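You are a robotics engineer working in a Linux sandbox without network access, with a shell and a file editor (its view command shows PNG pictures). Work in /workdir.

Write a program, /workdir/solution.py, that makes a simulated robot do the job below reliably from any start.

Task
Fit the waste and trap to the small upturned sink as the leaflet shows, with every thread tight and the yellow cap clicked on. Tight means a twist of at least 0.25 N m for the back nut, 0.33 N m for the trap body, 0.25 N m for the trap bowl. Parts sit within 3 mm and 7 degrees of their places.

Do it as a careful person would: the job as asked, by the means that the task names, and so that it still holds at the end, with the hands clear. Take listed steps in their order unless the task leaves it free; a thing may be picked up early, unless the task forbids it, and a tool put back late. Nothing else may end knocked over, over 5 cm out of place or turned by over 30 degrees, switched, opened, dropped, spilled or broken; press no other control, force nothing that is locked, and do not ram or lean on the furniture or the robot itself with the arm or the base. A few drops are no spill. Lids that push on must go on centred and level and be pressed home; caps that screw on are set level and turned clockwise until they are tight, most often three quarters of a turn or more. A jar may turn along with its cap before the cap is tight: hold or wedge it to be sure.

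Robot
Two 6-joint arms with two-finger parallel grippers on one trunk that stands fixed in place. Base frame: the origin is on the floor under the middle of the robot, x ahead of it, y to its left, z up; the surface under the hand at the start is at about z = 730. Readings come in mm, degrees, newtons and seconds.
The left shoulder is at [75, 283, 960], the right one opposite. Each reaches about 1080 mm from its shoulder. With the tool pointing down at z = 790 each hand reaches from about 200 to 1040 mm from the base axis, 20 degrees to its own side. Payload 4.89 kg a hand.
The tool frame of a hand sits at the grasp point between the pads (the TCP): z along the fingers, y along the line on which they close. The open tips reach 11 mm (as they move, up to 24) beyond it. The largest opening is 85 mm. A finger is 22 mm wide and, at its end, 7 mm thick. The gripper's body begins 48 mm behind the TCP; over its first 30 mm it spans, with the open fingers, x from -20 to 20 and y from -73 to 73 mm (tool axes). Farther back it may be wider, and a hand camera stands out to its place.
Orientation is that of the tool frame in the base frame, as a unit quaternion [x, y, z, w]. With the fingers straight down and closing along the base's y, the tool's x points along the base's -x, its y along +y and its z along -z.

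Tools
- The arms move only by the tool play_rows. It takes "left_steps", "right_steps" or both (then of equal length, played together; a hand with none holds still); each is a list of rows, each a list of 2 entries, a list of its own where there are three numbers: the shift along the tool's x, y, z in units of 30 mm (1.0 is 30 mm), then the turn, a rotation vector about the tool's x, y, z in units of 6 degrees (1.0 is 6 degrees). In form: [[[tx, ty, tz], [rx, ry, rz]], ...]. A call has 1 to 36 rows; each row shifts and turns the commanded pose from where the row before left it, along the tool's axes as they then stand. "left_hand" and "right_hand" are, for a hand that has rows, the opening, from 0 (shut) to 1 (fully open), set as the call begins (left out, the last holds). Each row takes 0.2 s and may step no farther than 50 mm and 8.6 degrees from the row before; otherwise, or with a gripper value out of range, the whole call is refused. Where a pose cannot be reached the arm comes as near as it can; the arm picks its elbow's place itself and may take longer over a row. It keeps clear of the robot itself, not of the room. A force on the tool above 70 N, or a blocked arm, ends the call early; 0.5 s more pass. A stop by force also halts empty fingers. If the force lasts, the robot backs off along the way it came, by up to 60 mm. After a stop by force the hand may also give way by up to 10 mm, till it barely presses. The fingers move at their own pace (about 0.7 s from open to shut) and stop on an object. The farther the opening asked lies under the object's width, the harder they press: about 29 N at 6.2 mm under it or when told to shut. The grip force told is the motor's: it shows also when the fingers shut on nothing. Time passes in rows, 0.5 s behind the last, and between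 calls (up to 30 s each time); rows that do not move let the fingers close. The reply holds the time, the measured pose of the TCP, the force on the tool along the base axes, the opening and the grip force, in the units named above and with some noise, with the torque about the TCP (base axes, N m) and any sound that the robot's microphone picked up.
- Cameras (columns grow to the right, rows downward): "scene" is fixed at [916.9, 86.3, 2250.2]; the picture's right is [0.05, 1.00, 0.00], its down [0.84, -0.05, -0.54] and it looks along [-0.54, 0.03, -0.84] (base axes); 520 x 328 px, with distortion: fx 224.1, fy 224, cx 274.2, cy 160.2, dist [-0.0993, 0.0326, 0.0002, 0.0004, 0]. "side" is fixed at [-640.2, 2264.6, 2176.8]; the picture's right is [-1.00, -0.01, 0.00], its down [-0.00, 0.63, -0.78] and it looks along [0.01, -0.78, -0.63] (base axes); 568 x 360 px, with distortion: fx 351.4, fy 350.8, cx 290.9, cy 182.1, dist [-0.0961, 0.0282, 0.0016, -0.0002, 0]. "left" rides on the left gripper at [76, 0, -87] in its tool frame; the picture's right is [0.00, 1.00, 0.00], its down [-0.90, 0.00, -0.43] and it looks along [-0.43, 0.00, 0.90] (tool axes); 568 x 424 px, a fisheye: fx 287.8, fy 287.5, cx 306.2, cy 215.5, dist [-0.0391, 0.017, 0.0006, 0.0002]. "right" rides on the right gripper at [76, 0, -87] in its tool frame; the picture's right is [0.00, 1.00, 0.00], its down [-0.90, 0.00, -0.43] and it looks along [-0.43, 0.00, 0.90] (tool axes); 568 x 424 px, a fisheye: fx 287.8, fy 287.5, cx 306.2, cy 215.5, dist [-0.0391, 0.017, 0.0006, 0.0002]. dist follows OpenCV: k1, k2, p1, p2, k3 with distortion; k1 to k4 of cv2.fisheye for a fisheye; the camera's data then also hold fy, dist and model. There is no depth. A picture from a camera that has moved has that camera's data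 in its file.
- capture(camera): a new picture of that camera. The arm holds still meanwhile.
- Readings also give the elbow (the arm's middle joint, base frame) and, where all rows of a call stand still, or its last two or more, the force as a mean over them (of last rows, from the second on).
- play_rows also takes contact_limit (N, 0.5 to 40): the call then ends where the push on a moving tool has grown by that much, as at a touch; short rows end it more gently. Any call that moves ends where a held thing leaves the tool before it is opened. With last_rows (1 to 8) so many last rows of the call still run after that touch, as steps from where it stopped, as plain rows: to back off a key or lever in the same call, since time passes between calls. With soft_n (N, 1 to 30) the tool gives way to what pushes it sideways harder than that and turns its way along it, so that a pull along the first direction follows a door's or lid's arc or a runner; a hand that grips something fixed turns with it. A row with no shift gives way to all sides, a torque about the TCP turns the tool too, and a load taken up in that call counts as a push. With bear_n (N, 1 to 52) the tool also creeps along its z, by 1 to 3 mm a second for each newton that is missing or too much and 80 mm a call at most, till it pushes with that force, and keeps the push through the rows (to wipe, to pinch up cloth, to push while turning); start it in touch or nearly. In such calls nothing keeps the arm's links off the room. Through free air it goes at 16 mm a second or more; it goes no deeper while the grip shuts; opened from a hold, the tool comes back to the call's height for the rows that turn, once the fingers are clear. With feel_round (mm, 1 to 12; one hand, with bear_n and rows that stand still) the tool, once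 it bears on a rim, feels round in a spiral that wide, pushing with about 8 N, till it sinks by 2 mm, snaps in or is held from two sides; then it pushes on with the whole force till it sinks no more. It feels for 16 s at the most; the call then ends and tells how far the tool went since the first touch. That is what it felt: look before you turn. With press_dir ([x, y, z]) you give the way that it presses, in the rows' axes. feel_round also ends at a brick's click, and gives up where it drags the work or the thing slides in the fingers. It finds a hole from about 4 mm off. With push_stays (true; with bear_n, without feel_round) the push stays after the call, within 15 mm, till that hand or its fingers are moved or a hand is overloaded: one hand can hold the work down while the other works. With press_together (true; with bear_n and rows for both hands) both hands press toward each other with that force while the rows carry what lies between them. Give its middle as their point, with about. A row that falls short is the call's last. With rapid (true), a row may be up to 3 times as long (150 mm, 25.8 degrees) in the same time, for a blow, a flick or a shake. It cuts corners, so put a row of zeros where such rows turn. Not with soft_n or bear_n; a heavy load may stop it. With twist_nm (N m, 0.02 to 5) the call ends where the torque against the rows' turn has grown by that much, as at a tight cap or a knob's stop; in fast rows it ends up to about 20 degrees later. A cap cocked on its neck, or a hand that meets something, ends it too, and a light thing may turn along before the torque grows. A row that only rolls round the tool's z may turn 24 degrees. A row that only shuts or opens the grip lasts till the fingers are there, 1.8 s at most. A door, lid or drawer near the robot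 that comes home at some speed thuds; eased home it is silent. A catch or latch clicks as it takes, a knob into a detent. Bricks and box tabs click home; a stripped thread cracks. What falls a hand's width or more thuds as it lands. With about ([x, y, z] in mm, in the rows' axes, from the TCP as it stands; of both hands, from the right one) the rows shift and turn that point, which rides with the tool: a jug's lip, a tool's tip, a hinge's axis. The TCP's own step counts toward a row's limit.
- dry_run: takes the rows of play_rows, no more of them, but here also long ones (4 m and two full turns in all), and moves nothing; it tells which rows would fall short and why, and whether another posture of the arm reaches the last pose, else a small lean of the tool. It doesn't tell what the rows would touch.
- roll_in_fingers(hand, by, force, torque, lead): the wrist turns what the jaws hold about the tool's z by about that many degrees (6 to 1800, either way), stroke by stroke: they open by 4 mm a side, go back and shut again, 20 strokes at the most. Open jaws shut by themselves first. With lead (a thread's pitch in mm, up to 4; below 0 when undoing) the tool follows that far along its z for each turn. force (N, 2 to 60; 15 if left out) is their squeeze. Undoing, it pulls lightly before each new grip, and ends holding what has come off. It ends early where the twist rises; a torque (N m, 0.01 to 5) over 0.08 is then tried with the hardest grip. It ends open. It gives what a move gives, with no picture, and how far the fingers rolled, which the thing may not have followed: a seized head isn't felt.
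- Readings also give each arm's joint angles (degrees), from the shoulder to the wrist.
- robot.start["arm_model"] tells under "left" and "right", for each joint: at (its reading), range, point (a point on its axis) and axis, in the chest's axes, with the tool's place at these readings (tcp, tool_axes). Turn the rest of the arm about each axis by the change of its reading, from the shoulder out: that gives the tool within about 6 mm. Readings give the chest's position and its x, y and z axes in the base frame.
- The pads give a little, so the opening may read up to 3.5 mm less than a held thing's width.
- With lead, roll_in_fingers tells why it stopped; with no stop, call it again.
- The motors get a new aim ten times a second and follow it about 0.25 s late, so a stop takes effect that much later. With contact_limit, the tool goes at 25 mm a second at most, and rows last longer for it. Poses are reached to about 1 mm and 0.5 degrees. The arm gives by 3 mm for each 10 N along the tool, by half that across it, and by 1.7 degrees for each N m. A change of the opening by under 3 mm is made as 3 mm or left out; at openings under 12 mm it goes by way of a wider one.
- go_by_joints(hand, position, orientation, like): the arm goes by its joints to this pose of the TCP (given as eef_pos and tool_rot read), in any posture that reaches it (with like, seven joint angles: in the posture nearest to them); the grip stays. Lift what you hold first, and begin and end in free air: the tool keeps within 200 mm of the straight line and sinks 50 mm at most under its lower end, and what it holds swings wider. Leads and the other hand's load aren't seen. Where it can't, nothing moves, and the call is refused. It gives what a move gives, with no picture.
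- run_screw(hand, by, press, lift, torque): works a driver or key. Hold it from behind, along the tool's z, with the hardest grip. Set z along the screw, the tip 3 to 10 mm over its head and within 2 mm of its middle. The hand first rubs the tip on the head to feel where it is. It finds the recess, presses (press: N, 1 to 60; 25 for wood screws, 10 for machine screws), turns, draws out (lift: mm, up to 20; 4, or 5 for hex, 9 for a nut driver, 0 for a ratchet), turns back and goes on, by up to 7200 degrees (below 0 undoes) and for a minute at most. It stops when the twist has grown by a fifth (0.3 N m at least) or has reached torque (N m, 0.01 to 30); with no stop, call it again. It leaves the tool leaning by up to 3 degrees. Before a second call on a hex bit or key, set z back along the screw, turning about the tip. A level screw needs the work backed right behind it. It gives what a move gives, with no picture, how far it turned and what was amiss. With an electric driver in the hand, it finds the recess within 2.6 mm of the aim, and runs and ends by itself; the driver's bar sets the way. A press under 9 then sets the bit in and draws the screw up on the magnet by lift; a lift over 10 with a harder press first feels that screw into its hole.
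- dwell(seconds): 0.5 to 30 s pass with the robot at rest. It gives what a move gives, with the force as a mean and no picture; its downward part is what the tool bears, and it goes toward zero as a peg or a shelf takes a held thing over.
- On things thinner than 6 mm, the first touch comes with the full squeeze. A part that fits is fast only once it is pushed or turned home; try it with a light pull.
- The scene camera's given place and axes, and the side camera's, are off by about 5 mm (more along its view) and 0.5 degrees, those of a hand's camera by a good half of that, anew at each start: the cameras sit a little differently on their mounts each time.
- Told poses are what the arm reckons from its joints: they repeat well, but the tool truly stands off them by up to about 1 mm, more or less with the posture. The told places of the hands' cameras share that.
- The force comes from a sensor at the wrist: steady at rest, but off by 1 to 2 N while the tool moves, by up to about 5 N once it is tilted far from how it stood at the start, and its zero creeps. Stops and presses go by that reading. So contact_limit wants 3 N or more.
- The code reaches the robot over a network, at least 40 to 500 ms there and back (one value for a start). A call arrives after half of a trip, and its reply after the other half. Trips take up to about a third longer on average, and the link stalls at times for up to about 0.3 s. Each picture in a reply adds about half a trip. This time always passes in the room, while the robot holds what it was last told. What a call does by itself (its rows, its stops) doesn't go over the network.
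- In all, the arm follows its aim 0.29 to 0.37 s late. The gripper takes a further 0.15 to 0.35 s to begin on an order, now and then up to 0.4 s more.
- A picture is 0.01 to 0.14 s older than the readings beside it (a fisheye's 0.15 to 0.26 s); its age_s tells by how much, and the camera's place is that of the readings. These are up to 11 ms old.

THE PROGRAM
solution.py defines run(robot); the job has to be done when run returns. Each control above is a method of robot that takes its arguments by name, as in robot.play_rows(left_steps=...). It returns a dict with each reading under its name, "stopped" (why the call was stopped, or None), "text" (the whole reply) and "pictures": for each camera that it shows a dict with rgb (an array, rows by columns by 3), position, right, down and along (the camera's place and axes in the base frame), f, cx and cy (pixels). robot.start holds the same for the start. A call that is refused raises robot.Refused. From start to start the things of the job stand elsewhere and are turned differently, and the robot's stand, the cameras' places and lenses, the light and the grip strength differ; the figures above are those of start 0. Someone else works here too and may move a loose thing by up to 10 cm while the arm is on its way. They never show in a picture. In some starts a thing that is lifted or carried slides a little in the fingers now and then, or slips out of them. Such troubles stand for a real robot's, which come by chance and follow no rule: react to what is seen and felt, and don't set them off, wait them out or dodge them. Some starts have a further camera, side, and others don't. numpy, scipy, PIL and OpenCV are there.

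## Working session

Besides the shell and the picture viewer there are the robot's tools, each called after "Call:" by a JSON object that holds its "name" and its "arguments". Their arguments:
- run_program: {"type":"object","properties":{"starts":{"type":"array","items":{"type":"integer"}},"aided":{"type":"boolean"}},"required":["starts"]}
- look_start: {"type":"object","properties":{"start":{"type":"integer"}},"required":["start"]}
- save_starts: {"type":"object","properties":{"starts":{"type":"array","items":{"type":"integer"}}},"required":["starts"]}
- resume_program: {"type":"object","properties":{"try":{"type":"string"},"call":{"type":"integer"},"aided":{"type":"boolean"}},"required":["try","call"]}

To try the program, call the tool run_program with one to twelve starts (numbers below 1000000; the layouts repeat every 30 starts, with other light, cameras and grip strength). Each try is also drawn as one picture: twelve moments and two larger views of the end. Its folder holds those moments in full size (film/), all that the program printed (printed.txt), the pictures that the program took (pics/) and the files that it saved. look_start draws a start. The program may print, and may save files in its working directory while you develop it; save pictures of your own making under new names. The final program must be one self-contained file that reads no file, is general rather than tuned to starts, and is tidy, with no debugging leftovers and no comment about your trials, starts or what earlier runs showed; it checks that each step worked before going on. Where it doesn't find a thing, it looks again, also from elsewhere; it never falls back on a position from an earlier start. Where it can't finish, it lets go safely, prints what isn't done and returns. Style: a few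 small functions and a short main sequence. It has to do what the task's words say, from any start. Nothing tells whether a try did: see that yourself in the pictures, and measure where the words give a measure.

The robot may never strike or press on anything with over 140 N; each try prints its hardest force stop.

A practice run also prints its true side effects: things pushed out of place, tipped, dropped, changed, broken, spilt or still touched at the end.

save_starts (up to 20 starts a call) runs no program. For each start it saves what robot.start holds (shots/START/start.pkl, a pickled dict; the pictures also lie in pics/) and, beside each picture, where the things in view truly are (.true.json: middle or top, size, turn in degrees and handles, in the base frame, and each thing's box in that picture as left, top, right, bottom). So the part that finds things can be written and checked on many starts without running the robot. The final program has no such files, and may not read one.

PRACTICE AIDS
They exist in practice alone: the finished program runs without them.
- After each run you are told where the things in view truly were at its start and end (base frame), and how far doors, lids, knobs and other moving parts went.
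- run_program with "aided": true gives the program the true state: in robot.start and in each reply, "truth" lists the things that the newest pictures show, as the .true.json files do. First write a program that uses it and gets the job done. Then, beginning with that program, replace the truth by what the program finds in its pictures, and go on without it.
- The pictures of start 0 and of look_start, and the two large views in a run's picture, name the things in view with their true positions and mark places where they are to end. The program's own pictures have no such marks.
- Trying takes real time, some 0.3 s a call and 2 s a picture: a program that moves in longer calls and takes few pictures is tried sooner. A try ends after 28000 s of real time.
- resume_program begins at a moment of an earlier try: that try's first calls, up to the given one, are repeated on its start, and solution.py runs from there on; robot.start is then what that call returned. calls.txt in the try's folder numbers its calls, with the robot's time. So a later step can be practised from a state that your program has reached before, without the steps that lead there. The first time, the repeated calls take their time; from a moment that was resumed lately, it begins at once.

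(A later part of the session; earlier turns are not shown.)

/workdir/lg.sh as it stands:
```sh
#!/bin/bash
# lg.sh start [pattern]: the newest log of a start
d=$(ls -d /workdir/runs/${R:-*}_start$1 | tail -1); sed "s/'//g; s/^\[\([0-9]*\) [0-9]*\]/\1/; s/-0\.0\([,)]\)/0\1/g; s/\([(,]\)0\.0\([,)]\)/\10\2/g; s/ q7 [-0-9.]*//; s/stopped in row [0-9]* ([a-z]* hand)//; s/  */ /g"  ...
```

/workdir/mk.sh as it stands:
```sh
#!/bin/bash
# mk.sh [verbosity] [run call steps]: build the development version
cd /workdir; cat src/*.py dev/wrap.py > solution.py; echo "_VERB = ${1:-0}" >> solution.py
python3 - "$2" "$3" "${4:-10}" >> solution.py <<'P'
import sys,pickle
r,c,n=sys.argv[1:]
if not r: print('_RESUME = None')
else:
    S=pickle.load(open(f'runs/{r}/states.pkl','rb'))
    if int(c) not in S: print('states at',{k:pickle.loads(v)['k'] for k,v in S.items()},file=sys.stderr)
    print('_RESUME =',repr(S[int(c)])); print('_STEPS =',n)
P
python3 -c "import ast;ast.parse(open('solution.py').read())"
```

```bash
cd /workdir; cat src/c_view.py; cat dev/wrap.py
```

```text
# ---------------------------------------------------------------- pictures

def sample(image, pixels):
    """The image's values at an array of (column, row) places."""
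    if not pixels.size:
        return np.zeros(pixels.shape[:-1] + image.shape[2:])
    flat = pixels.reshape(len(pixels), -1, 2).astype(np.float32)
    values = cv2.remap(image, flat, None, cv2.INTER_LINEAR, borderMode=cv2.BORDER_REPLICATE)
    return values.reshape(pixels.shape[:-1] + image.shape[2:])


class View:
    """A picture of a hand's camera, with the pixels that the gripper leaves free."""

    def __init__(self, picture, hand, width, mount):
        self.lens, self.hand = picture, hand
        self.told = shift(picture["position"])
        self.told[:3, :3] = np.transpose([picture["right"], picture["down"], picture["along"]])
        self.remount(mount)
        rgb = picture["rgb"].astype(np.float32)
        rows, columns = np.indices(rgb.shape[:2])
        free = (np.hypot(columns - picture["cx"], rows - picture["cy"]) < 1.01 * picture["f"]).astype(np.uint8)
        free[[0, -1]] = free[:, [0, -1]] = 0
        for block in hand_blocks(width)[:-3]:
            edges = (block[:, None, None] + block[:, None] * np.array([0, 1, 2])[:, None]) / np.array([1, 2, 3])[:, None]
            pixels = self.project(moved(hand, edges.reshape(-1, 3)))
            cv2.fillConvexPoly(free, cv2.convexHull(pixels.astype(np.int32)), 0)
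        self.free = cv2.erode(free, np.ones((7, 7), np.uint8)).astype(np.float32)
        self.image = cv2.GaussianBlur(rgb, (0, 0), 0.7) / white_of(rgb[self.free > 0])
        slope = norm(self.image[:, 2:] - self.image[:, :-2], axis=2)
        self.grain = np.percentile(slope[self.free[:, 1:-1] > 0], 35) + 0.004
        logs = np.log(cv2.GaussianBlur(self.image, (0, 0), 0.8) + 0.03)
        self.colours = np.dstack([logs.mean(2), logs[..., 0] - logs[..., 1], logs[..., 2] - logs[..., 1]])
        self.strokes, self.likes = self.stroke_map(), {}

    def stroke_map(self):
        """Thin edges as cosine and sine of twice their normal's angle, then the free pixels and the edges' strength."""
        across, down = (cv2.Sobel(self.image, -1, k, 1 - k) / 4 for k in (1, 0))
        doubled = np.dstack([(across ** 2 - down ** 2).sum(2), 2 * (across * down).sum(2)])
        doubled = cv2.GaussianBlur(doubled, (0, 0), 0.8)
        slope = np.sqrt(norm(doubled, axis=2))
        rise = np.maximum(slope - cv2.GaussianBlur(slope, (0, 0), 2.5) - 0.2 * self.grain, 0) ** 2
        strength = (rise / (rise + (0.6 * self.grain) ** 2) * self.free)[..., None]
        return cv2.GaussianBlur(np.dstack([unit(doubled) * strength, self.free, strength]).astype(np.float32), (0, 0), 1.7)

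    def remount(self, mount):
        self.camera = self.told @ mount
        self.eye = self.camera[:3, 3]

    def project(self, points):
        x, y, z = (self.camera[:3, :3].T @ (points.reshape(-1, 3) - self.eye).T).astype(np.float32)
        lens, aside = self.lens, np.sqrt(x * x + y * y) + 1e-6
        angle = np.arctan2(aside, z)
        scale = angle * np.polyval(np.float32([*lens["dist"][::-1], 1]), np.minimum(angle, 1.3) ** 2) / aside
        pixels = np.stack([x * scale * lens["f"] + lens["cx"], y * scale * lens["fy"] + lens["cy"]], -1)
        return pixels.reshape(*points.shape[:-1], 2)

    def shows(self, points, pixels, others, skin=1.0):
        seen = sample(self.free, pixels) > 0.9
        for other in others:
            back = inv(other.pose)
            seen &= ~other.shape.hides(moved(back, points), moved(back, self.eye), skin)
        return seen

    def likeness(self, part):
        """How much each pixel looks like the part's colour, from 0 to 1."""
        if part.colour not in self.likes:
            tint = norm(part.colour[1:])
            off = abs(self.colours - np.float32(part.colour))
            off[..., 0] = np.maximum(off[..., 0] - (0.6 if tint > 0.2 else 0.3), 0)
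            self.likes[part.colour] = np.exp(-0.5 * off ** 2 @ np.float32([0.2, 0.15 + 0.12 * tint, 0.17 + 0.12 * tint]) ** -2)
        return self.likes[part.colour]

    def outline(self, shape, pose, others=()):
        """The shape's edges that show in this picture: points, pixels and normals in the picture."""
        points, tangents = shape.outline(moved(inv(pose), self.eye))
        points, tangents = moved(pose, points), tangents @ pose[:3, :3].T
        pixels = self.project(points)
        seen = np.flatnonzero(self.shows(points, pixels, others))
        cell = 0.85 * shape.spacing * self.lens["f"] / norm(pose[:3, 3] - self.eye)
        seen = seen[np.unique(pixels[seen] // cell @ (1, 4096), return_index=True)[1]]
        normals = unit(self.project(points + tangents / 2) - pixels)[:, ::-1] * (1, -1)
        return points[seen], pixels[seen], normals[seen]

    def edges(self, pixels, normals, reach):
        """For each pixel, how far along its normal the likeliest edge lies, and how clear it is (0 to 1)."""
        steps = np.arange(-reach - 4, reach + 4.1, 0.5)
        line = pixels[:, None] + steps[:, None] * normals[:, None]
        along = normals[:, None, ::-1] * (1, -1)
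        profile = sum(sample(self.image, line + side * along) for side in (-1.7, 0, 1.7)) / 3
        slope = norm(profile[:, 4:] - profile[:, :-4], axis=2)
        before, ridge, after = slope[:, 5:-7], slope[:, 6:-6], slope[:, 7:-5]
        rise = np.maximum(ridge - np.minimum(slope[:, :-12], slope[:, 12:]), 0) ** 2
        clear = rise / (rise + (2 * self.grain) ** 2) * ((ridge >= before) & (ridge > after))
        best = np.arange(len(pixels)), np.argmax(clear * rise ** 0.15 * np.exp(-2 * (steps[8:-8] / reach) ** 2), axis=1)
        fine = (after - before)[best] / np.maximum((2 * ridge - before - after)[best], 1e-6) / 4
        return steps[8:-8][best[1]] + np.clip(fine, -0.25, 0.25), clear[best]

    def measure(self, shape, pose, reach, others=()):
        """Edge points, how each one's pixel moves with it, its miss in pixels, and its weight."""
        points, pixels, normals = self.outline(shape, pose, others)
        miss, clear = self.edges(pixels, normals, reach)
        pull = ((self.project(points[:, None] + np.eye(3) / 10) - pixels[:, None]) * normals[:, None]).sum(-1) * 10
        return points, pull, miss, clear / (1 + (3 * miss / reach) ** 2)


def white_of(colours):
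    """The colour of the grey surfaces, which are the brighter of the least tinted pixels."""
    colours = colours[::7]
    tint = (colours.max(1) - colours.min(1)) / (colours.max(1) + 1)
    plain = colours[(tint < 0.33) & (colours[:, 1] > 0.5 * np.percentile(colours[:, 1], 90))]
    return np.median(plain if len(plain) > 100 else colours, axis=0) + 1


def fit(shape, pose, views, slack=(10, 10, 10, 20, 20, 20), reaches=(8, 6, 4, 3, 2, 2), others=(), frame=DOWN):
    """Move a shape until its edges lie on those of the pictures; slack is how far it may be off in the frame's axes."""
    axes = np.kron(np.eye(2), frame[:3, :3])
    change, stiffness = np.zeros(6), axes / np.square(slack) @ axes.T
    for reach in reaches:
        points, pull, miss, weight = map(np.concatenate, zip(*(view.measure(shape, pose, reach, others) for view in views)))
        jacobian = np.hstack([pull, np.radians(cross(points - pose[:3, 3], pull))])
        weighted = jacobian.T * weight / reach ** 2
        step = np.linalg.solve(weighted @ jacobian + stiffness, weighted @ miss - stiffness @ change)
        change += step
        pose = shift(step[:3]) @ turn(step[3:], 1, pose[:3, 3]) @ pose
    return pose


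def calibrate(shape, pose, mount, views):
    """The camera's true seat on its mount and the shape's pose, from rough ones and several views of the upright shape."""
    change = np.zeros(9)
    stiffness = np.diag(1 / np.square([30, 30, 30, 3, 3, 3, 0.3, 0.3, 0.3]))
    for reach in (14, 10, 8, 6, 4, 3, 2, 2, 2):
        matrix, vector = stiffness.copy(), -stiffness @ change
        for view in views:
            points, pull, miss, weight = view.measure(shape, pose, reach)
            axes = view.camera[:3, :3]
            jacobian = np.hstack([pull, -pull @ axes, -np.radians(cross(points - view.eye, pull)) @ axes])
            weighted = jacobian.T * weight / reach ** 2
            matrix, vector = matrix + weighted @ jacobian, vector + weighted @ miss
        step = np.linalg.solve(matrix, vector)
        change += step
        pose, mount = shift(step[:3]) @ pose, mount @ shift(step[3:6]) @ turn(step[6:], 1)
        for view in views:
            view.remount(mount)
    return mount, pose


# ---------------------------------------------------------------- finding

STEP = 3.0


def grade(part, pose, views, others=()):
    """How well a pose explains the pictures, from 0 to 1: by edges in all directions, and by colour."""
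    core, likes, shown, due = moved(pose, part.shape.core), [], 0, 12
    for view in views:
        _, pixels, normals = view.outline(part.shape, pose, others)
        miss, clear = view.edges(pixels, normals, 3)
        shown += math.sqrt(abs(np.linalg.det(normals.T * (clear / (1 + miss ** 2)) @ normals)))
        due += math.sqrt(abs(np.linalg.det(normals.T @ normals)))
        pixels = view.project(core)
        likes += list(sample(view.likeness(part), pixels)[view.shows(core, pixels, others)])
    likes = sorted(likes)[len(likes) // 4:]
    return shown / due * math.sqrt(sum(likes) / (len(likes) + 2))


def resting_turns(part):
    """Poses over the origin in which the part rests on the plane z = 0."""
    for tilt in part.rests:
        spins = (0,) if part.round or tilt % 180 == 0 else (-90, 90)
        full = 180 if part.reversible and part.round else 360
        yaws = (0,) if part.round and tilt % 180 == 0 else range(0, full, 12 if part.shape.radius > 30 else 30)
        for yaw, spin in product(yaws, spins):
            pose = turn(Z, yaw) @ turn(Y, tilt) @ turn(Z, spin)
            yield shift(-Z * moved(pose, part.shape.skin)[:, 2].min()) @ pose


def lattice(low, high, step=STEP):
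    xs, ys = np.meshgrid(*(np.arange(a, b + step / 2, step) for a, b in zip(low[:2], high[:2])), indexing="ij")
    return np.dstack([xs, ys, 0 * xs])


def likely_spots(part, views, places, others, count):
    """The places of a lattice round which most curved edges of the part's colour show."""
    points = (places + Z * np.clip(part.shape.length[0] / 2, 5, 25)).reshape(-1, 3)
    size = 2 * round(min(part.shape.radius + 4, 42) / STEP) + 1
    disc = cv2.getStructuringElement(cv2.MORPH_ELLIPSE, (size, size)).astype(float)
    total, seen = 0, 0.3 * disc.sum()
    for view in views:
        pixels = view.project(points)
        like = view.likeness(part)
        strokes = view.strokes * cv2.dilate(cv2.blur(like, (3, 3)), np.ones((7, 7)))[..., None]
        shown = view.shows(points, pixels, others, skin=-4)
        layers = np.c_[sample(strokes, pixels), sample(like, pixels), shown] * shown[:, None]
        sums = cv2.filter2D(layers.reshape(*places.shape[:2], -1), -1, disc, borderType=cv2.BORDER_CONSTANT)
        curved = sums[..., 3] - norm(sums[..., :2], axis=2)
        total = total + (curved + 0.02 * sums[..., 4]) * np.sqrt(abs(sums[..., 4]) / disc.sum())
        seen = seen + sums[..., 5]
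    heat = cv2.GaussianBlur(total / seen, (0, 0), size / 6)
    spots, floor = [], 0.2 * heat.max()
    while len(spots) < count and heat.max() > floor:
        spots.append(places[np.unravel_index(heat.argmax(), heat.shape)])
        heat[norm((places - spots[-1])[..., :2], axis=2) < 36] = 0
    return spots


def best_shift(part, pose, shifts, views, others):
    """The shift of a pose that lays its outline best on the pictures' edges: its score and the pose."""
    edges, likes, seen = 0, 0, 20
    for view in views:
        points, _, normals = (values[::2] for values in view.outline(part.shape, pose, others))
        strokes = sample(view.strokes, view.project(points + shifts[:, None]))
        edges = edges + strokes[..., 0] @ (normals ** 2 @ (1, -1)) + strokes[..., 1] @ (2 * normals.prod(1))
        core = moved(pose, part.shape.core[::1 + len(part.shape.core) // 16])
        likes = likes + sample(view.likeness(part), view.project(core + shifts[:, None])).mean(1) * strokes[..., 2].sum(1)
        seen = seen + strokes[..., 2].sum(1)
    scores = edges / seen * np.sqrt(likes / seen)
    return scores.max(), shift(shifts[scores.argmax()]) @ pose


def settle(part, pose, views, level, others, leans):
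    """Fit a pose and the best of its leaning neighbours; the graded poses that are possible."""
    shifts = np.array(list(product(range(-9, 10, 3), range(-9, 10, 3), range(-9, 13, 3))), float)
    tipped = [turn(turn(Z, yaw + lean)[:3, 0], lean, pose[:3, 3]) @ pose for lean in leans for yaw in range(0, 360, 45)]
    starts = [start for _, start in ranked(best_shift(part, one, shifts, views, others) for one in tipped)[:3]]
    fitted = [fit(part.shape, start, views, others=others) for start in [pose] + starts]
    return [(grade(part, one, views, others), one) for one in fitted if plausible(part, one, level, others)]


def search(part, views, spots, level, others):
    """Graded poses of the part near the spots, the best first: tried lying flat, then leaning, then turned over."""
    flat = []
    for spot in spots:
        shifts = lattice([-27] * 2, [27] * 2).reshape(-1, 3)
        shifts[:, 2] = level(spot + shifts) - spot[2]
        rough = ranked(best_shift(part, shift(spot) @ rest, shifts, views, others) for rest in resting_turns(part))
        kinds = [round(pose[2, 2], 1) for _, pose in rough]
        flat += [(grade(part, fit(part.shape, pose, views, others=others), views, others), pose)
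                 for k, (_, pose) in enumerate(rough) if k < 4 or kinds[k] not in kinds[:k]]
    flat = ranked(flat)[:10]
    found = [entry for score, pose in flat if score > 0.3 * flat[0][0]
             for entry in settle(part, pose, views, level, others, (16, 30))]
    for change in (turn(X, 180), turn(Z, 180), np.eye(4)) if found else ():
        found += settle(part, ranked(found)[0][1] @ change, views, level, others, (9,))
    return ranked(found)


def polish(part, pose, views, others):
    """Fit again from close by, since an edge can be taken for its neighbour."""
    starts = [shift(step) @ pose for step in np.r_[np.eye(3), -np.eye(3)] * 2.5]
    fitted = [pose] + [fit(part.shape, start, views, reaches=(3, 3, 2, 2), others=others) for start in starts]
    return ranked((grade(part, one, views, others), one) for one in fitted)[0]


def plausible(part, pose, level, others):
    """Whether the part would neither float nor sink into something."""
    skin = moved(pose, part.shape.skin)
    gap = (skin[:, 2] - level(skin)).min()
    nearest = min(other.shape.distance(moved(inv(other.pose), np.r_[skin, moved(pose, part.shape.core)])).min() for other in others)
    taken = any(other.shape is part.shape and norm((other.pose - pose)[:3, 3]) < 10 for other in others)
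    return not taken and gap > -10 and min(gap, nearest + 8) < 14 and nearest > -3.2


# ======== development logging (not part of the final program)
import time as _time, pickle as _pickle, traceback as _tb
_LOG = open('log.txt', 'w'); _T0 = _time.time(); _S = dict(truth={}, t=0, n=0, views=[], calls=0)
_NAME = {'lower washer': 'rubber washer', 'upper washer': 'rubber washer', 'yellow cap': 'blanking cap', 'sink': 'small upturned sink'}
_OFF = {'overflow collar': 15.5, 'trap body': -2.7}
def _log(*a): print('[%d %.0f]' % (_S['calls'], _time.time() - _T0), *a, file=_LOG, flush=True)
def _f(v, d=1): return '(' + ','.join('%.*f' % (d, x) for x in np.ravel(v)) + ')'
def _note(reply):
    if isinstance(reply, dict):
        got = {}
        for t in reply.get('truth') or []: got.setdefault(t['name'], []).append(t)
        _S['truth'].update(got)
def _cmp(part, pose=None):
    pose = part.pose if pose is None else pose
    if pose is None: return 'NONE'
    name = _NAME.get(part.name, part.name); c = moved(pose, X * _OFF.get(name, 0))
    s = '%s t%.0f' % (_f(pose[:3, 3] - _S['bench'].origin), tilt_of(pose)) + ('' if part.round else ' y%.0f' % heading(pose))
    T = _S['truth'].get(name)
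    if T:
        t = min(T, key=lambda t: norm(c - t['centre'])); e = c - t['centre']
        s += ' err%s tt%d' % (_f(e), t['tilt']) + ('' if part.round else ' ty%.0f' % t['yaw'])
    return s
class _Robot:
    def __init__(s, r): s.r = r; s.start = r.start; s.Refused = r.Refused; _note(r.start)
    def play_rows(s, **k):
        rep = s.r.play_rows(**k); _S['calls'] += 1; _note(rep); _S['last'] = rep
        side = 'left' if 'left_steps' in k else 'right'
        opt = {a: b for a, b in k.items() if not a.endswith('_steps') and not a.endswith('_hand')}
        heard = [l for l in rep['text'].splitlines() if 'heard' in l]
        if _VERB > 2 and len(k[side + '_steps']) < 3 or _VERB and opt or heard or 'feel_round' in k or (rep['stopped'] and 'asked' not in rep['stopped']):
            _log('      ', opt, len(k[side + '_steps']), _f(np.array(rep[side + '_eef_pos']) - _S['bench'].origin - _S['bench'].arm.bias), 'F', _f(rep[side + '_ft_force']), 'Tz', rep[side + '_ft_torque'][2], 'w', rep[side + '_grip_width'], 'q7', rep[side + '_joint angles'][6], (rep['stopped'] or '')[:200 if 'feel_round' in k else 40], heard or '')
        return rep
    def dry_run(s, **k):
        rep = s.r.dry_run(**k); _S['calls'] += 1
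        if 'short' in rep['text']: _log('  dry', len(list(k.values())[0]), rep['text'][:230])
        return rep
    def capture(s, **k):
        rep = s.r.capture(**k); _S['calls'] += 1; _note(rep); return rep
def _hook(name, before=None, after=None):
    f = globals()[name]
    def g(*a, **k):
        if before: before(*a, **k)
        try: r = f(*a, **k)
        except Trouble as e:
            if not getattr(e, 'seen', 0): e.seen = 1; _log('!! TROUBLE in', name, e, 'w', _S['bench'].arm.width)
            raise
        if after: after(r, *a, **k)
        return r
    globals()[name] = g
_look = Arm.look
def _look2(arm):
    v = _look(arm); _S['n'] += 1; v.n = _S['n']
    b = _S['bench']
    _S['views'].append(dict(n=v.n, call=_S['calls'], lens={k: x for k, x in v.lens.items() if k != 'rgb'}, jpg=cv2.imencode('.png', v.lens['rgb'])[1], pose=arm.pose, w=arm.width, mount=arm.mount, side=arm.side,
        sink=b.sink.pose, parts={p.name: p.pose for p in b.parts}, truth=dict(_S['truth'])))
    return v
Arm.look = _look2
_init = Bench.__init__
def _init2(b, r): _S['bench'] = b; _init(b, r)
Bench.__init__ = _init2
_hook('polish', after=lambda r, *a: _S.update(score=r[0]))
_hook('search', after=lambda r, part, views, spots, *a: len(spots) > 1 and _log('  survey', part.name, 'v%d' % views[0].n, '%.2f %s' % (r[0][0], _cmp(part, r[0][1])) if r else 'none'))
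_hook('examine', before=lambda *a: _S.update(score=0), after=lambda r, b, p: _log('examine', p.name, 'v%d' % _S['n'], '%.2f' % _S['score'], _cmp(p), 'mis' + _f(b.misfit(p)) if r and b.carries(p) else ''))
_hook('calibrate', after=lambda r, sh, pose, m, views: _log('cal', len(views), 'start', _f((pose - r[1])[:3, 3]), _f(r[1][:3, 3]), 'mount', _f(r[0][:3, 3]), 'grade %.2f' % grade(_S['bench'].sink, r[1], views), [t['centre'] for t in _S['truth'].get('small upturned sink', [])]))
def _plan(r, b, p, grips, goals):
    if r is None: _log('  plan', goals.__name__, 'none'); return
    g, goal = r; t = p.pose @ g.tool; u = goal @ g.tool
    _log('  plan', goals.__name__, 'open %.0f room %.1f tilt %.0f yaw %.0f -> %s tilt %.0f yaw %.0f room %.1f' % (g.opening, room_for(b, p, p.pose, g), 180 - tilt_of(t), heading(t @ DOWN), _f(goal[:3, 3] - b.origin, 0), 180 - tilt_of(u), heading(u @ DOWN), room_for(b, p, raised(goal, 4), g)))
_hook('plan', after=_plan)
_hook('take_hold', before=lambda b, p, g, **k: _S.update(grip=g), after=lambda r, b, p, g, **k: _VERB and _log('  hold w', b.arm.width, _f(g.tool[:3, 3]), _f(g.tool[:3, 2], 2)))
_hook('pick_up', after=lambda r, b, p, g: _log('  picked w', b.arm.width, _cmp(p)))
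def _hv(r, b, p, goal, rise):
    d = inv(b.arm.held) @ _S['was']; _log('  in hand v%d w' % _S['n'], b.arm.width, 'slid', _f((inv(b.arm.held) - inv(_S['was']))[:3, 3]), _f(rotation_vector(d)), _cmp(p))
_hook('hover', before=lambda b, *a: _S.update(was=b.arm.held), after=_hv)
_hook('find_mouth', after=lambda r, arm, *a: _log('  mouth', _f(r[:2])))
def _lg(b, o):
    a = b.arm
    if a.load: _log('  letting go', _cmp(a.load), 'w', a.width)
_hook('let_go', before=_lg)
_hook('start_thread', before=lambda a, p: _S.update(c0=_S['calls']), after=lambda r, a, p: (_log('  thread took after', _S['calls'] - _S['c0'], 'calls'), _S.update(tq=[(45, 0)])))
_hook('unseat', after=lambda r, b, p, *a: _log('  unseated', _cmp(p)))
_hook('centre_ring', after=lambda r, b, p: _log('  centred', 'tube', _cmp(b.parts[6])))
_reach = Arm.reach
_wr = Arm.wrench
def _wr2(a):
    r = _wr(a); _S['wr'] = _S.get('wr', []) + [r]
    if len(_S['wr']) % 2 == 0: d = _S['wr'][-2] - r; _log('    bears', _f(d[0]), _f(d[1], 2))
    return r
Arm.wrench = _wr2
def _reach2(a, poses, opening=None):
    q = a.joints
    try: _reach(a, poses, opening)
    except Trouble as e:
        if 'short' in str(e): _log('  SHORT', a.side, 'from q', _f(q, 0), 'at q', _f(a.joints, 0), _f(a.pose[:3, 3], 0), 'goal', _f(poses[-1][:3, 3], 0), 'rot', _f(rotation_vector(inv(a.pose) @ poses[-1]), 0), 'qgoal', a.solve(poses[-1]), len(poses), _S['last']['text'].splitlines()[0][:300], _S['last']['text'].splitlines()[-1][:300])
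        raise
    if _VERB > 1 and len(poses) == 1: _log('        F', _f(a.force), 'T', _f(a.torque, 2), 'e', _f((a.pose - poses[-1])[:3, 3]))
Arm.reach = _reach2
_tw = Arm.twist
def _tw2(a, angle, *s, **k):
    r = _tw(a, angle, *s, **k); _S['tq'] = _S.get('tq', []) + [(angle, float(a.torque[2]))]; return r
Arm.twist = _tw2
_hook('insert', before=lambda *a: _S.update(tq=[]))
_hook('screw', after=lambda r, b, p: _log('  screwed', p.fast, 'total %.0f' % sum(a for a, t in _S['tq']), [t for a, t in _S['tq'][-7:]], 'Tz %.2f' % _S.get('peak', 0), _cmp(p)), before=lambda *a: _S.update(peak=0))
_hook('follow_work', before=lambda b, *a: _S.update(sk=b.sink.pose), after=lambda r, b, *a: _log('  work moved', _f((b.sink.pose - _S['sk'])[:2, 3]), 'err', _f((b.sink.pose[:3, 3] - _S['truth']['small upturned sink'][0]['centre'])[:2]) + ' sinkyaw %.0f' % _S['truth']['small upturned sink'][0]['yaw'] if _S['truth'] else '', 'collar %.1f' % heading(b.collar.pose) + (' true %.0f' % _S['truth']['overflow collar'][0]['yaw'] if _S['truth'] else '') if b.carries(b.collar) else ''))
_hook('press', after=lambda r, b, p: _log('  pressed', p.fast, _cmp(p)))
_read = Arm.read
def _read2(arm, reply): _read(arm, reply); _S['peak'] = max(_S.get('peak', 0), arm.torque[2])
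Arm.read = _read2
for _n in ('bring', 'locate', 'go', 'insert', 'take_stock'): _hook(_n)
_hook('install', after=lambda r, b, p: _log('== DONE', p.name))
_STATES = {}
def _snap(b, part):
    _STATES[_S['calls']] = _pickle.dumps(dict(model=_S['start'], sink=b.sink.pose, stands=b.stands.pose, arm=b.arms.index(b.arm), k=b.parts.index(part),
        arms=[(a.mount, a.bias) for a in b.arms], parts=[(p.pose, p.turned, p.fast) for p in b.parts], calls=_S['calls']))
_hook('locate', before=_snap)
_run = run
def _resume(robot):
    global take_stock, install
    st = _pickle.loads(_RESUME); still = [[[0, 0, 0], [0, 0, 0]]]
    r = _Robot(robot); _S['calls'] = st['calls'] + 1
    r.start = dict(robot.play_rows(left_steps=still, right_steps=still), **st['model']); _S['start'] = st['model']; _note(r.start)
    def take_stock(b):
        b.sink.pose, b.stands.pose, b.arm = st['sink'], st['stands'], b.arms[st['arm']]
        for a, (m, bias) in zip(b.arms, st['arms']): a.mount, a.bias = m, bias; a.read(r.start); a.aim = a.pose
        for p, v in zip(b.parts, st['parts']): p.pose, p.turned, p.fast = v
    inst = install
    def install(b, p):
        if st['k'] <= b.parts.index(p) <= st['k'] + _STEPS - 1: inst(b, p)
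    _run(r)
def run(robot):
    try:
        if _RESUME: _resume(robot)
        else:
            _S['start'] = {k: robot.start[k] for k in ('arm_model', 'chest position')}
            _run(_Robot(robot))
    except Exception: _log(_tb.format_exc())
    _log('END robot time', _S.get('last', {}).get('time_s'))
    _pickle.dump(_S['views'], open('views.pkl', 'wb')); _pickle.dump(_STATES, open('states.pkl', 'wb'))
```

```bash
cd /workdir; cat src/g_hold.py src/d_arm.py; cat dev/ed.py dev/lib.py
```

```text
# ---------------------------------------------------------------- choosing a grip

@dataclass
class Grip:
    tool: np.ndarray  # the TCP in the frame of the part
    width: float
    opening: float
    rest: np.ndarray = None  # how the part is turned when it is set down from this grip


def straight_grips(bench, part):
    """Grips along the axis from above, with their costs."""
    width = part.across(part.tips)
    for spin, short, spare in product(range(0, 360, 15), (0, 1.5, 3), (15, 8)):
        askew = 0 if part.round else abs(math.sin(math.radians(spin)))
        if askew < 0.6:
            tool = hand_down(Z * (part.tips + short + fingertip(width)), spin)
            yield 4 * askew + short / 2, Grip(tool, width, width + spare)


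def spins(part):
    """Turns about a part's axis; when it lies, one of them points straight up."""
    x, y, z = part.pose[2, :3]
    return np.arange(0, 360, 15) + (math.degrees(math.atan2(y, x)) if abs(z) < 0.8 else 0)


def slanted_grips(bench, part, depths=(22, 13, 7), pitches=(45, 35, 55)):
    """Grips on an end of the part with the hand at a slant to its axis, so that it can be tipped over; with costs.

    Held by its upper end, it can be stood up; held by its lower end, it can be laid on its side.
    """
    heights = part.shape.skin[:, 2]
    ends = (0, 180) if part.reversible or tilt_of(part.pose) > 115 else (0,)
    for end, depth, pitch, spin, roll, spare in product(ends, depths, pitches, spins(part), (0, 180), (13, 8)):
        top = -heights.min() if end else heights.max()
        width, sine, cosine = part.across(-top if end else top), math.sin(math.radians(pitch)), math.cos(math.radians(pitch))
        tips = [-np.clip(width / 2 - 1.5 - 11 * cosine, 0, 11 * sine), 0, top - min(depth, np.ptp(heights) - 1.5) + 11 * sine]
        side = turn(X, end) @ turn(Z, spin)
        tool = side @ shift(tips) @ turn(Y, pitch) @ hand_down(Z * fingertip(width), roll)
        rest = turn(Y, -90 if pitch > 60 or end and not part.reversible else 0) @ inv(side)
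        yield (depths[0] - depth) / 5 + abs(pitch - pitches[0]) / 10, Grip(tool, width, width + spare, rest)


def crosswise_grips(bench, part):
    """Grips across a lying part or on its two ends, with which it can be laid down where there is more room; with costs."""
    yield from slanted_grips(bench, part, (28, 22, 13), (90, 75, 105))
    length = np.ptp(part.shape.skin[:, 2])
    for spin, roll, spare in product(spins(part), (90, 270), (13, 8)):
        tool = turn(Z, spin) @ turn(Y, 90) @ hand_down(Z * (fingertip(length) - 6), roll)
        yield 3, Grip(tool, length, length + spare, turn(Y, -90) @ turn(Z, -spin))


def wall_grips(bench, part):
    """Upright grips on the wall of a limp ring, with one finger inside it, which leave it round; with costs."""
    outer, inner = part.shape.outer[0], part.shape.inner[0]
    for spin, under, opening, roll in product(range(0, 360, 15), (7, 6, 5, 4, 1.3), (22, 17), (0, 180)):
        wall = part.pose @ turn(Z, spin) @ shift(Y * (outer + inner) / 2)
        tool = hand_down(wall[:3, 3] + Z * (fingertip(outer - inner) - under), heading(wall) + roll)
        yield 10 * abs(wall[2, 0]) + 1.5 * (7 - under), Grip(inv(part.pose) @ tool, outer - inner, opening)


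def way_out(tool):
    """The steepest way in which the open fingers slide off what they hold."""
    return unit(Z - tool[2, 1] * tool[:3, 1])


def room_for(bench, part, pose, grip):
    """The least gap round the hand, on its way in, at a part that has this pose."""
    tool = pose @ grip.tool
    gap = bench.gap(moved(tool, hand_points(round(grip.width))), part)
    for back in (0, 15, 35) if gap > 0 else ():
        hand = moved(tool, hand_points(round(grip.opening))) + way_out(tool) * back
        gap = min(gap, bench.gap(hand, part), part.shape.distance(moved(inv(pose), hand)).min() + 1)
    return min(gap, *(bench.arm_gap(shift(way_out(tool) * back) @ tool) for back in (0, 50))) if gap > 0 else gap


def roomiest(options, room, plenty, count=1):
    """The best of (cost, option) pairs by the room that they leave, up to plenty, less their cost."""
    rated = []
    for cost, option in sorted(options, key=lambda pair: pair[0]):
        if sum(score >= plenty - cost for score, _ in rated) >= count:
            break
        gap = room(option)
        if gap > 0.5:
            rated.append((min(gap, plenty) - cost, option))
    return [option for _, option in ranked(rated)[:count]]


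def best_grips(bench, part, grips, count):
    """The grips that can be taken where the part lies, with an upright hand preferred."""
    def room(grip):
        shut = part.shape.distance(moved(grip.tool, hand_points(math.ceil(grip.width)))).min()
        return room_for(bench, part, part.pose, grip) if shut > -1.5 else shut

    options = []
    for cost, grip in grips:
        tool = part.pose @ grip.tool
        if tool[2, 2] < -0.45 and abs(tool[2, 1]) < 0.6:
            repeats = sum(norm((tool - other)[:3, 3]) < 12 and norm((tool - other)[:3, :3]) < 0.3 for other in bench.tried)
            options.append((cost + 2 * repeats + 5 * abs(tool[2, 1]) + 3 * tool[2, 2] + 0.3 * tool[0, 0], grip))
    return roomiest(options, room, 7, count)


def winding_cost(arm, tool):
    """Less for a pose from which the wrist can turn farther clockwise."""
    joints = arm.solve(tool)
    return 0 if joints is None else -arm.winding(joints) / 30


def seat_goals(bench, part, grip):
    """The poses in which an upright hand may set the part on the work, with their costs.

    A ring that is held by its wall swings toward that side as it drops, so that side is set in a little, and away from the branches.
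    """
    entry = raised(bench.seat(part), part.entry)
    for yaw in range(0, 360, 15) if part.round else [part.lead]:
        goal = entry @ turn(Z, yaw) @ shift(grip.tool[:3, 3] * (-0.08, -0.08, 0)) @ aligning(grip.tool[:3, 2], -Z)
        tool = goal @ grip.tool
        yield winding_cost(bench.arm, tool) if part.torque else 0.3 * tool[0, 0] + abs(tool - goal)[1, 3] / 5, goal


def free_spots(bench, part):
    """A few level spots, well apart, where there is room for a part and an upright hand; with their costs."""
    corners = [bench.origin + (x, y * bench.arm.outward, 0) for x, y in ((-130, 140), (130, 380))]
    spots = lattice(np.min(corners, 0), np.max(corners, 0), 20).reshape(-1, 3)
    spots[:, 2] = bench.level(spots)
    rim = (part.shape.outer[0] + 8) * np.r_[np.eye(3)[:2], -np.eye(3)[:2]]
    chosen = []
    for score, spot in ranked((min(bench.gap(spot[None] + 25 * Z, part), 70) - norm(spot - part.pose[:3, 3]) / 15, spot)
                              for spot in spots if np.all(bench.level(spot + rim) == spot[2])):
        apart = all(norm(spot - other) > 45 for _, other in chosen)
        if len(chosen) < 7 and apart and bench.arm_gap(hand_down(spot + (-15, 0, 30), 0)) > 0:
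            chosen.append((-score / 5, spot))
    return chosen


def table_goals(bench, part, grip):
    """Poses in which the part may be set down and then taken anew, with their costs."""
    rest = raised(grip.rest, -moved(grip.rest, part.shape.skin)[:, 2].min())
    slants = [other for _, other in slanted_grips(bench, part, (13,), (45,))]
    for (cost, spot), yaw in product(free_spots(bench, part) if rest[2, 3] < 42 else (), range(0, 360, 30)):
        goal = shift(spot) @ turn(Z, yaw) @ rest
        upright = (other for other in slants if (goal @ other.tool)[2, 2] < -0.69)
        if bench.gap(moved(raised(goal, 6), part.shape.skin), part) > 12 and (
                abs(rest[2, 2]) > 0.9 or any(room_for(bench, part, goal, other) > 1 for other in upright)):
            yield cost + 2 * abs(rotation_vector(goal @ inv(part.pose))[2]) / 180, goal


def leaning_goals(bench, part, grip):
    """Poses from which a ring that is lifted off its stand comes to lean on it, with their costs."""
    for side in (-17, 17):
        goal = shift((part.pose @ grip.tool)[:3, 0] * side + 9 * Z) @ part.pose
        yield -min(bench.gap(moved(raised(goal, 20), part.shape.skin), part), 30), goal


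def plan(bench, part, grips, goals):
    """A grip and a goal that both leave room for the hand, or None."""
    for grip in best_grips(bench, part, grips(bench, part), 6):
        if bench.arm.can_reach(part.pose @ grip.tool):
            for goal in roomiest(goals(bench, part, grip), lambda goal: room_for(bench, part, raised(goal, 4), grip), 7, 3):
                if bench.arm.can_reach(raised(goal, 4) @ grip.tool):
                    return grip, goal
    return None


# ---------------------------------------------------------------- arms

def line(start, goal, stride=45.0, roll_near=0):
    """Poses along the straight line, a row apart, with the roll about the fingers taken nearest to a given one."""
    change = inv(start) @ goal
    lean, way = rotation_vector(aligning(Z, change[:3, 2])), (goal - start)[:3, 3]
    roll = roll_near + wrapped(heading(change) - roll_near)
    count = max(1, math.ceil(max(norm(way) / stride, (norm(lean) + abs(roll)) / 8.2)))
    return [shift(way * k / count) @ start @ turn(lean, k / count) @ turn(Z, roll * k / count) for k in range(1, count + 1)]


class Arm:
    """One arm: its readings, its kinematics and its moves."""

    def __init__(self, robot, side):
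        self.robot, self.side = robot, side
        self.outward = 1 if side == "left" else -1
        self.model = {key: np.array(value) for key, value in robot.start["arm_model"][side].items()}
        self.chest = shift(robot.start["chest position"])
        self.wrist_sense = round(self.model["axis"][6] @ self.model["tool_axes"][2])
        self.mount, self.bias = np.eye(4), np.zeros(3)
        self.load = self.held = None  # the part in the hand, and the TCP in its frame
        self.taken = self.gripped = None  # the hand's pose and opening as it took the part
        self.heard = ""
        self.read(robot.start)
        self.aim = self.pose

    def read(self, reply):
        self.pose = shift(reply[self.side + "_eef_pos"] - self.bias)
        self.pose[:3, :3] = Rotation.from_quat(reply[self.side + "_tool_rot"]).as_matrix()
        self.force, self.torque = np.array(reply[self.side + "_ft_force"]), np.array(reply[self.side + "_ft_torque"])
        self.width = reply[self.side + "_grip_width"]
        self.joints = np.array(reply[self.side + "_joint angles"])
        self.heard += "".join(row for row in reply["text"].splitlines() if "heard" in row)
        if self.load:
            self.load.pose = self.pose @ inv(self.held)

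    def chain(self, joints):
        """The tool's pose, and a point on each joint with its axis, at these joint angles."""
        link, points, axes = self.chest, [], []
        for point, axis, change in zip(self.model["point"], self.model["axis"], joints - self.model["at"]):
            points.append(moved(link, point))
            axes.append(link[:3, :3] @ axis)
            link = link @ turn(axis, change, point)
        tool = shift(self.model["tcp"])
        tool[:3, :3] = self.model["tool_axes"].T
        return link @ tool, np.array(points), np.array(axes)

    def solve(self, goal, margin=1.0):
        """The joint angles that reach a pose with a margin to the arm's limits, or None."""
        joints = self.model["at"].copy()
        for _ in range(40):
            tool, points, axes = self.chain(joints)
            spin = np.radians(rotation_vector(goal @ inv(tool)))
            error = np.r_[(goal[:3, 3] - tool[:3, 3]) / 300, spin]
            if norm(error) < 2e-3:
                joints[6] = wrapped(joints[6])
                low, high = self.model["range"][:6].T
                inside = np.all((joints[:6] >= np.minimum(low + 4, 0)) & (joints[:6] <= np.maximum(high - 4, 0)))
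                off_shoulder = norm((points[6] - points[0])[:2]) > 222 + 10 * margin
                bent = 16 + 16 * margin < joints[3] < 161.5 - 2.5 * margin
                return joints if inside and off_shoulder and bent and abs(joints[6]) < 174 - 6 * margin else None
            jacobian = np.hstack([cross(axes, tool[:3, 3] - points) / 300, axes]).T
            step = np.degrees(np.linalg.solve(jacobian.T @ jacobian + 1e-3 * np.eye(7), jacobian.T @ error))
            step[:6] /= max(1, abs(step[:6]).max() / 20)
            joints += step
        return None

    def winding(self, joints):
        """How far the wrist can still turn clockwise."""
        return 168 - self.wrist_sense * joints[6]

    def call(self, control, **arguments):
        try:
            return control(**arguments)
        except self.robot.Refused as error:
            raise Trouble(str(error)) from error

    def rows(self, poses):
        steps = [inv(before) @ after for before, after in zip([self.aim] + poses, poses)]
        return {self.side + "_steps": np.round([[step[:3, 3] / 30, rotation_vector(step) / 6] for step in steps], 5).tolist()}

    def can_reach(self, goal):
        """Whether the robot, which also keeps clear of itself, would get down to a pose."""
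        roll = self.winding(self.joints) - self.winding(self.solve(goal, 0))
        poses = line(self.aim, raised(goal, 50), roll_near=roll)[::-4][::-1] + [goal]
        return "last pose" not in self.call(self.robot.dry_run, **self.rows(poses))["text"]

    def follow(self, poses, opening=None, **options):
        """Go through poses, a row each, and tell whether a limit that was asked for ended the move."""
        for first in range(0, len(poses), 36):
            ends = poses[first:first + 36]
            grip = {} if opening is None or first else {self.side + "_hand": float(np.clip(opening / 85, 0, 1))}
            reply = self.call(self.robot.play_rows, **self.rows(ends), **grip, **options)
            self.read(reply)
            stopped = reply["stopped"]
            self.aim = self.pose if stopped or "bear_n" in options else ends[-1]
            if stopped and ("passed its limit" in stopped or "blocked" in stopped):
                raise Knock(stopped)
            if stopped and "asked" not in stopped and "feel_round" not in options and (self.load or "left the" not in stopped):
                raise Trouble(stopped)
            if stopped:
                return True
        return False

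    def stay(self, opening=None, rows=1, **options):
        return self.follow([self.aim] * rows, opening, **options)

    def reach(self, poses, opening=None):
        """Follow poses through free air and come to rest at the last."""
        self.follow(poses + poses[-1:], opening)
        self.aim = self.pose
        if norm((self.pose - poses[-1])[:3, 3]) > 8 or norm(rotation_vector(inv(self.pose) @ poses[-1])) > 6:
            raise Trouble("the %s arm fell short" % self.side)

    def wrench(self):
        """Force and torque at rest, as the mean of a few readings."""
        readings = []
        for _ in range(3):
            self.stay()
            readings.append([self.force, self.torque])
        return np.mean(readings, 0)

    def touch(self, goal, force=4):
        """Go gently toward a pose and tell whether something was met."""
        return self.follow(line(self.aim, goal, 5), contact_limit=force)

    def twist(self, angle, stride=18, **options):
        """Roll clockwise about the fingers, and tell whether a limit ended it."""
        count = math.ceil(abs(angle) / stride)
        return self.follow([self.aim @ turn(Z, angle * k / count) for k in range(1, count + 1)], **options)

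    def look(self):
        picture = dict(self.call(self.robot.capture, camera=self.side)["pictures"][self.side])
        picture["position"] = picture["position"] - self.bias
        return View(picture, self.pose, self.width, self.mount)
def sub(f, a, b):
    s = open(f).read(); assert s.count(a) == 1, (f, a, s.count(a)); open(f, 'w').write(s.replace(a, b))
def cut(f, a, b, new):
    s = open(f).read(); i = s.index(a); j = s.index(b, i) if b else len(s); open(f, 'w').write(s[:i] + new + s[j:])
A, B, C, D, E, F, G, H = ('/workdir/src/%s.py' % n for n in 'a_pose b_shape c_view d_arm e_bench f_find g_hold h_work'.split())
W = '/workdir/dev/wrap.py'
import sys, pickle, glob, time
sys.path.insert(0,'/workdir/dev')
_src=''.join(open(f).read() for f in sorted(glob.glob('/workdir/src/*.py')))
open('/tmp/all.py','w').write(_src)
exec(compile(_src,'/tmp/all.py','exec'))
from geo import grid, save, bright, load
np.set_printoptions(precision=2,suppress=True,linewidth=200)
STARTS=[0,2,31,33,34,35,37,38,39,43,44,54,56,57]
def mk(v,mount=np.eye(4)): return View(v['pic'],v['pose'],v['w'],mount)
def tr(d,name): return [t for t in d['truth'] if t['name']==name][0]
def crop(view,centre,items,half=45,size=300,raw=False):
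    c=view.project(np.array(centre,float)); h=half*view.lens['f']/norm(centre-view.eye); k=size/(2*h)
    M=np.array([[k,0,size/2-k*c[0]],[0,k,size/2-k*c[1]]])
    im=np.clip(view.lens['rgb']/np.percentile(view.lens['rgb'],99)*255,0,255)*(0.6+0.4*view.free[...,None])
    im=cv2.warpAffine(im.astype(np.uint8),M,(size,size),flags=cv2.INTER_CUBIC)
    for shape,pose in items:
        for p in view.outline(shape,pose)[1]@M[:,:2].T+M[:,2]:
            cv2.circle(im,(int(p[0]*16),int(p[1]*16)),16,(255,0,255),-1,cv2.LINE_AA,4)
    return im
class _FakeRobot:
    def __init__(s): s.start=load(glob.glob('/workdir/shots/*/start.pkl')[0]); s.Refused=Exception
def replay(run, ns):
    """bench and views from a run's views.pkl"""
    V={v['n']:v for v in load(f'/workdir/runs/{run}/views.pkl')}; v=V[ns[-1]]
    b=Bench(_FakeRobot()); b.sink.pose=v['sink']; b.stands.pose=V[min(max(V),30)]['sink']
    for p in b.parts: p.pose=v['parts'][p.name]
    b.arm=b.arms[v['side']=='right']
    views=[View(dict(V[n]['lens'],rgb=cv2.imdecode(V[n]['jpg'],-1)),V[n]['pose'],V[n]['w'],V[n]['mount']) for n in ns]
    return b,views,v['truth']
def strip(rows,name):
    cv2.imwrite(name,np.vstack([np.hstack(r) for r in rows])[...,::-1])
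```

```bash
cd /workdir; R=083 ./lg.sh 140 '.' 150 | awk '$1>=195 && $1<=300' | head -40; ./mk.sh 1 083_start140 218 1
```

```text
204 bears (0.8,1.8,3.1) (0.13,-0.06,-0.03)
215 bears (-1.0,-0.3,1.4) (-0.09,0.03,0.01)
215 mouth (0.7,-0.7)
216 letting go (1.9,-0.7,-0.9) t0 err(-0.6,0.3,1.4) tt24 w 57.5
224 work moved (0,0.4) err (0.8,0) sinkyaw -90 collar -85.7 true -86
224 work moved (-0.1,0.1) err (0.7,0.1) sinkyaw -90 collar -85.8 true -86
224 examine upper washer v59 0.56 (2.5,-1.6,-3.0) t29 err(0.9,0.3,1.3) tt29 mis(2.8,32.0,28.6,0)
229 pressed False (0.3,0.1,-35.0) t0 err(0.7,0.1,27.3) tt0
235 work moved (0.3,0.1) err (1.0,0.1) sinkyaw -90 collar -85.3 true -86
235 work moved (0.1,-0.2) err (1.2,0) sinkyaw -90 collar -85.7 true -86
235 examine upper washer v62 0.41 (4.1,-3.0,-0.7) t27 err(1.5,-1.0,3.6) tt34 mis(4.4,34.3,26.7,0)
240 pressed False (0.8,0,-35.0) t0 err(1.2,0,27.3) tt0
246 work moved (-0.5,-0.6) err (0.7,-0.6) sinkyaw -90 collar -85.1 true -86
246 examine upper washer v65 0.25 NONE 
252 work moved (-0.3,-0.1) err (0.4,-0.7) sinkyaw -90 collar -85.1 true -86
252 examine upper washer v68 0.23 NONE 
258 survey upper washer v69 0.06 (-2.5,354.7,-149.7) t3 err(-2.1,354.6,-87.4) tt0
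265 survey upper washer v72 0.11 (-132.7,-293.1,-137.9) t170 err(-132.3,-293.2,-75.6) tt0
272 survey upper washer v75 0.06 (-164.2,-224.1,-131.1) t142 err(-163.8,-224.2,-68.8) tt0
278 survey upper washer v78 0.16 (174.9,6.7,-144.3) t28 err(175.4,6.7,-82.0) tt0
279 {} 11 (63.7,-12.1,23.9) F (-0.3,0.4,-0.4) Tz 0.0 w 85.3 : the force 
279 !! TROUBLE in go : the force on the tool passed its limit at 70 N (the readings are from after the stop); the commanded pose is now the measured o
287 examine upper washer v83 0.06 NONE 
293 survey upper washer v84 0.01 (1.8,364.7,-153.5) t4 err(-4.8,365.6,-91.2) tt0
300 survey upper washer v87 0.11 (-132.9,-293.5,-145.2) t175 err(-139.5,-292.5,-82.9) tt0
```

Call:
{"name": "resume_program", "arguments": {"try": "runs/083_start140", "call": 218, "aided": true}}

```text
start 140: the program ran to its end; ended at 531 s after 34 calls; force stops 0; side effects: none; picture: runs/085_start140/film.png
truly, at the start (base frame, mm): rubber washer middle [320.0, 120.0, 751.0], turned -90.0 degrees; overflow collar middle [431.0, 120.0, 751.0], turned 0.0 degrees; rubber washer middle [320.0, 205.0, 751.0], turned -90.0 degrees; tail seal middle [520.0, 122.0, 745.0], turned -115.0 degrees; dip tube middle [423.0, -259.0, 775.0], turned 33.0 degrees; trap seal middle [520.0, -250.0, 751.0], turned -90.0 degrees; back nut middle [425.0, 295.0, 737.0], turned -138.0 degrees; trap body middle [253.0, -318.0, 763.0], turned 107.0 degrees; trap bowl middle [422.0, -424.0, 754.0], turned -33.0 degrees; blanking cap middle [385.0, -332.0, 749.0], turned -144.0 degrees; small upturned sink middle [420.0, -65.0, 811.0], turned -90.0 degrees; waste leaflet middle [711.0, -133.0, 863.0], turned -87.0 degrees; wooden parts board middle [420.0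, -65.0, 742.0], turned -90.0 degrees
truly, at the end (base frame, mm): rubber washer middle [420.0, -65.0, 820.0], turned -74.0 degrees; overflow collar middle [422.0, -82.0, 834.0], turned -86.0 degrees; rubber washer middle [420.0, -65.0, 847.0], turned -94.0 degrees; tail seal middle [520.0, 122.0, 745.0], turned -115.0 degrees; dip tube middle [423.0, -259.0, 775.0], turned 33.0 degrees; trap seal middle [520.0, -250.0, 751.0], turned -90.0 degrees; back nut middle [425.0, 295.0, 737.0], turned -138.0 degrees; trap body middle [253.0, -318.0, 763.0], turned 107.0 degrees; trap bowl middle [422.0, -424.0, 754.0], turned -33.0 degrees; blanking cap middle [385.0, -332.0, 749.0], turned -144.0 degrees
The back nut is tight, but not quite in its place.
The tail seal is tight, but not quite in its place.
The trap body is tight, but not quite in its place.
The dip tube is tight, but not quite in its place.
The trap seal is tight, but not quite in its place.
The dip tube is tight, but not quite in its place.
The trap bowl is tight, but not quite in its place.
The yellow cap is tight, but not quite in its place.
```

```bash
cd /workdir; R=085 ./lg.sh 140 'examine|press|centred|plan|TROUBLE' 130; R=083 ./lg.sh 135 'examine|press|TROUBLE|letting' 130 | awk '$1>=80 && $1<=130' | head -8;  ./mk.sh 1 083_start135 94 1
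```

```text
225 examine upper washer v3 0.56 (2.0,-1.4,-2.6) t29 err(0.5,0.5,1.7) tt29 mis(2.5,32.4,29.0,0)
232 pressed False (0.2,0.3,-35.0) t0 err(0.6,0.2,27.3) tt0
238 examine upper washer v6 0.56 (2.0,-1.7,-3.1) t25 err(0.4,0.2,1.2) tt26 mis(2.8,31.9,25.3,0)
245 pressed False (0.5,0.6,-35.0) t0 err(0.9,0.6,0.3) tt0
251 examine upper washer v9 0.50 (0.3,0.5,-35.0) t0 err(0.7,0.5,0.3) tt0 mis(0.6,0,0.0,0)
92 letting go (0.5,0.2,-26.3) t0 err(0.4,-0.1,-1.7) tt10 w 57.7
100 examine lower washer v41 0.44 (-0.1,-0.2,-23.9) t10 err(-0.2,-0.4,0.7) tt10 mis(0.6,38.6,9.8,0)
100 pressed False (0.4,0.1,-62.5) t0 err(0.3,-0.1,-37.8) tt10
106 examine lower washer v44 0.45 (0,-0.3,-23.9) t10 err(-0.1,-0.6,0.7) tt10 mis(0.4,38.6,10.4,0)
106 pressed False (0.3,0,-62.5) t0 err(0.2,-0.3,-37.8) tt10
112 examine lower washer v47 0.44 (0,-0.2,-23.9) t10 err(-0.1,-0.4,0.7) tt10 mis(0.6,38.6,10.4,0)
112 pressed False (0.4,0.3,-62.5) t0 err(0.3,0.1,-37.8) tt10
118 examine lower washer v50 0.47 (-0.1,-0.3,-24.1) t10 err(-0.2,-0.5,0.5) tt10 mis(0.5,38.4,10.4,0)
```

Call:
{"name": "resume_program", "arguments": {"try": "runs/083_start135", "call": 94, "aided": true}}

```text
start 135: the program ran to its end; ended at 304 s after 21 calls; force stops 0; side effects: none; picture: runs/086_start135/film.png
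truly, at the start (base frame, mm): rubber washer middle [470.0, 220.0, 751.0], turned -90.0 degrees; overflow collar middle [581.0, 220.0, 751.0], turned 0.0 degrees; rubber washer middle [470.0, 305.0, 751.0], turned -90.0 degrees; tail seal middle [676.0, 223.0, 745.0], turned 93.0 degrees; dip tube middle [473.0, -347.0, 744.0], turned -2.0 degrees; trap seal middle [670.0, -150.0, 751.0], turned -90.0 degrees; back nut middle [571.0, 400.0, 737.0], turned 32.0 degrees; trap body middle [470.0, -190.0, 773.0], turned -90.0 degrees; trap bowl middle [594.0, -312.0, 759.0], turned -176.0 degrees; blanking cap middle [762.0, -196.0, 739.0], turned -91.0 degrees; small upturned sink middle [570.0, 35.0, 811.0], turned -90.0 degrees; wooden parts board middle [570.0, 35.0, 742.0], turned -90.0 degrees
truly, at the end (base frame, mm): rubber washer middle [470.0, 220.0, 751.0], turned -90.0 degrees; overflow collar middle [581.0, 220.0, 751.0], turned 0.0 degrees; rubber washer middle [570.0, 35.0, 820.0], turned -73.0 degrees; tail seal middle [676.0, 223.0, 745.0], turned 93.0 degrees; dip tube middle [473.0, -347.0, 744.0], turned -2.0 degrees; trap seal middle [670.0, -150.0, 751.0], turned -90.0 degrees; back nut middle [571.0, 400.0, 737.0], turned 32.0 degrees; trap body middle [470.0, -190.0, 773.0], turned -90.0 degrees; trap bowl middle [594.0, -312.0, 759.0], turned -176.0 degrees; blanking cap middle [762.0, -196.0, 739.0], turned -91.0 degrees
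The overflow collar is tight, but not quite in its place.
The upper washer is tight, but not quite in its place.
The back nut is tight, but not quite in its place.
The tail seal is tight, but not quite in its place.
The trap body is tight, but not quite in its place.
The dip tube is tight, but not quite in its place.
The trap seal is tight, but not quite in its place.
The dip tube is tight, but not quite in its place.
The trap bowl is tight, but not quite in its place.
The yellow cap is tight, but not quite in its place.
```

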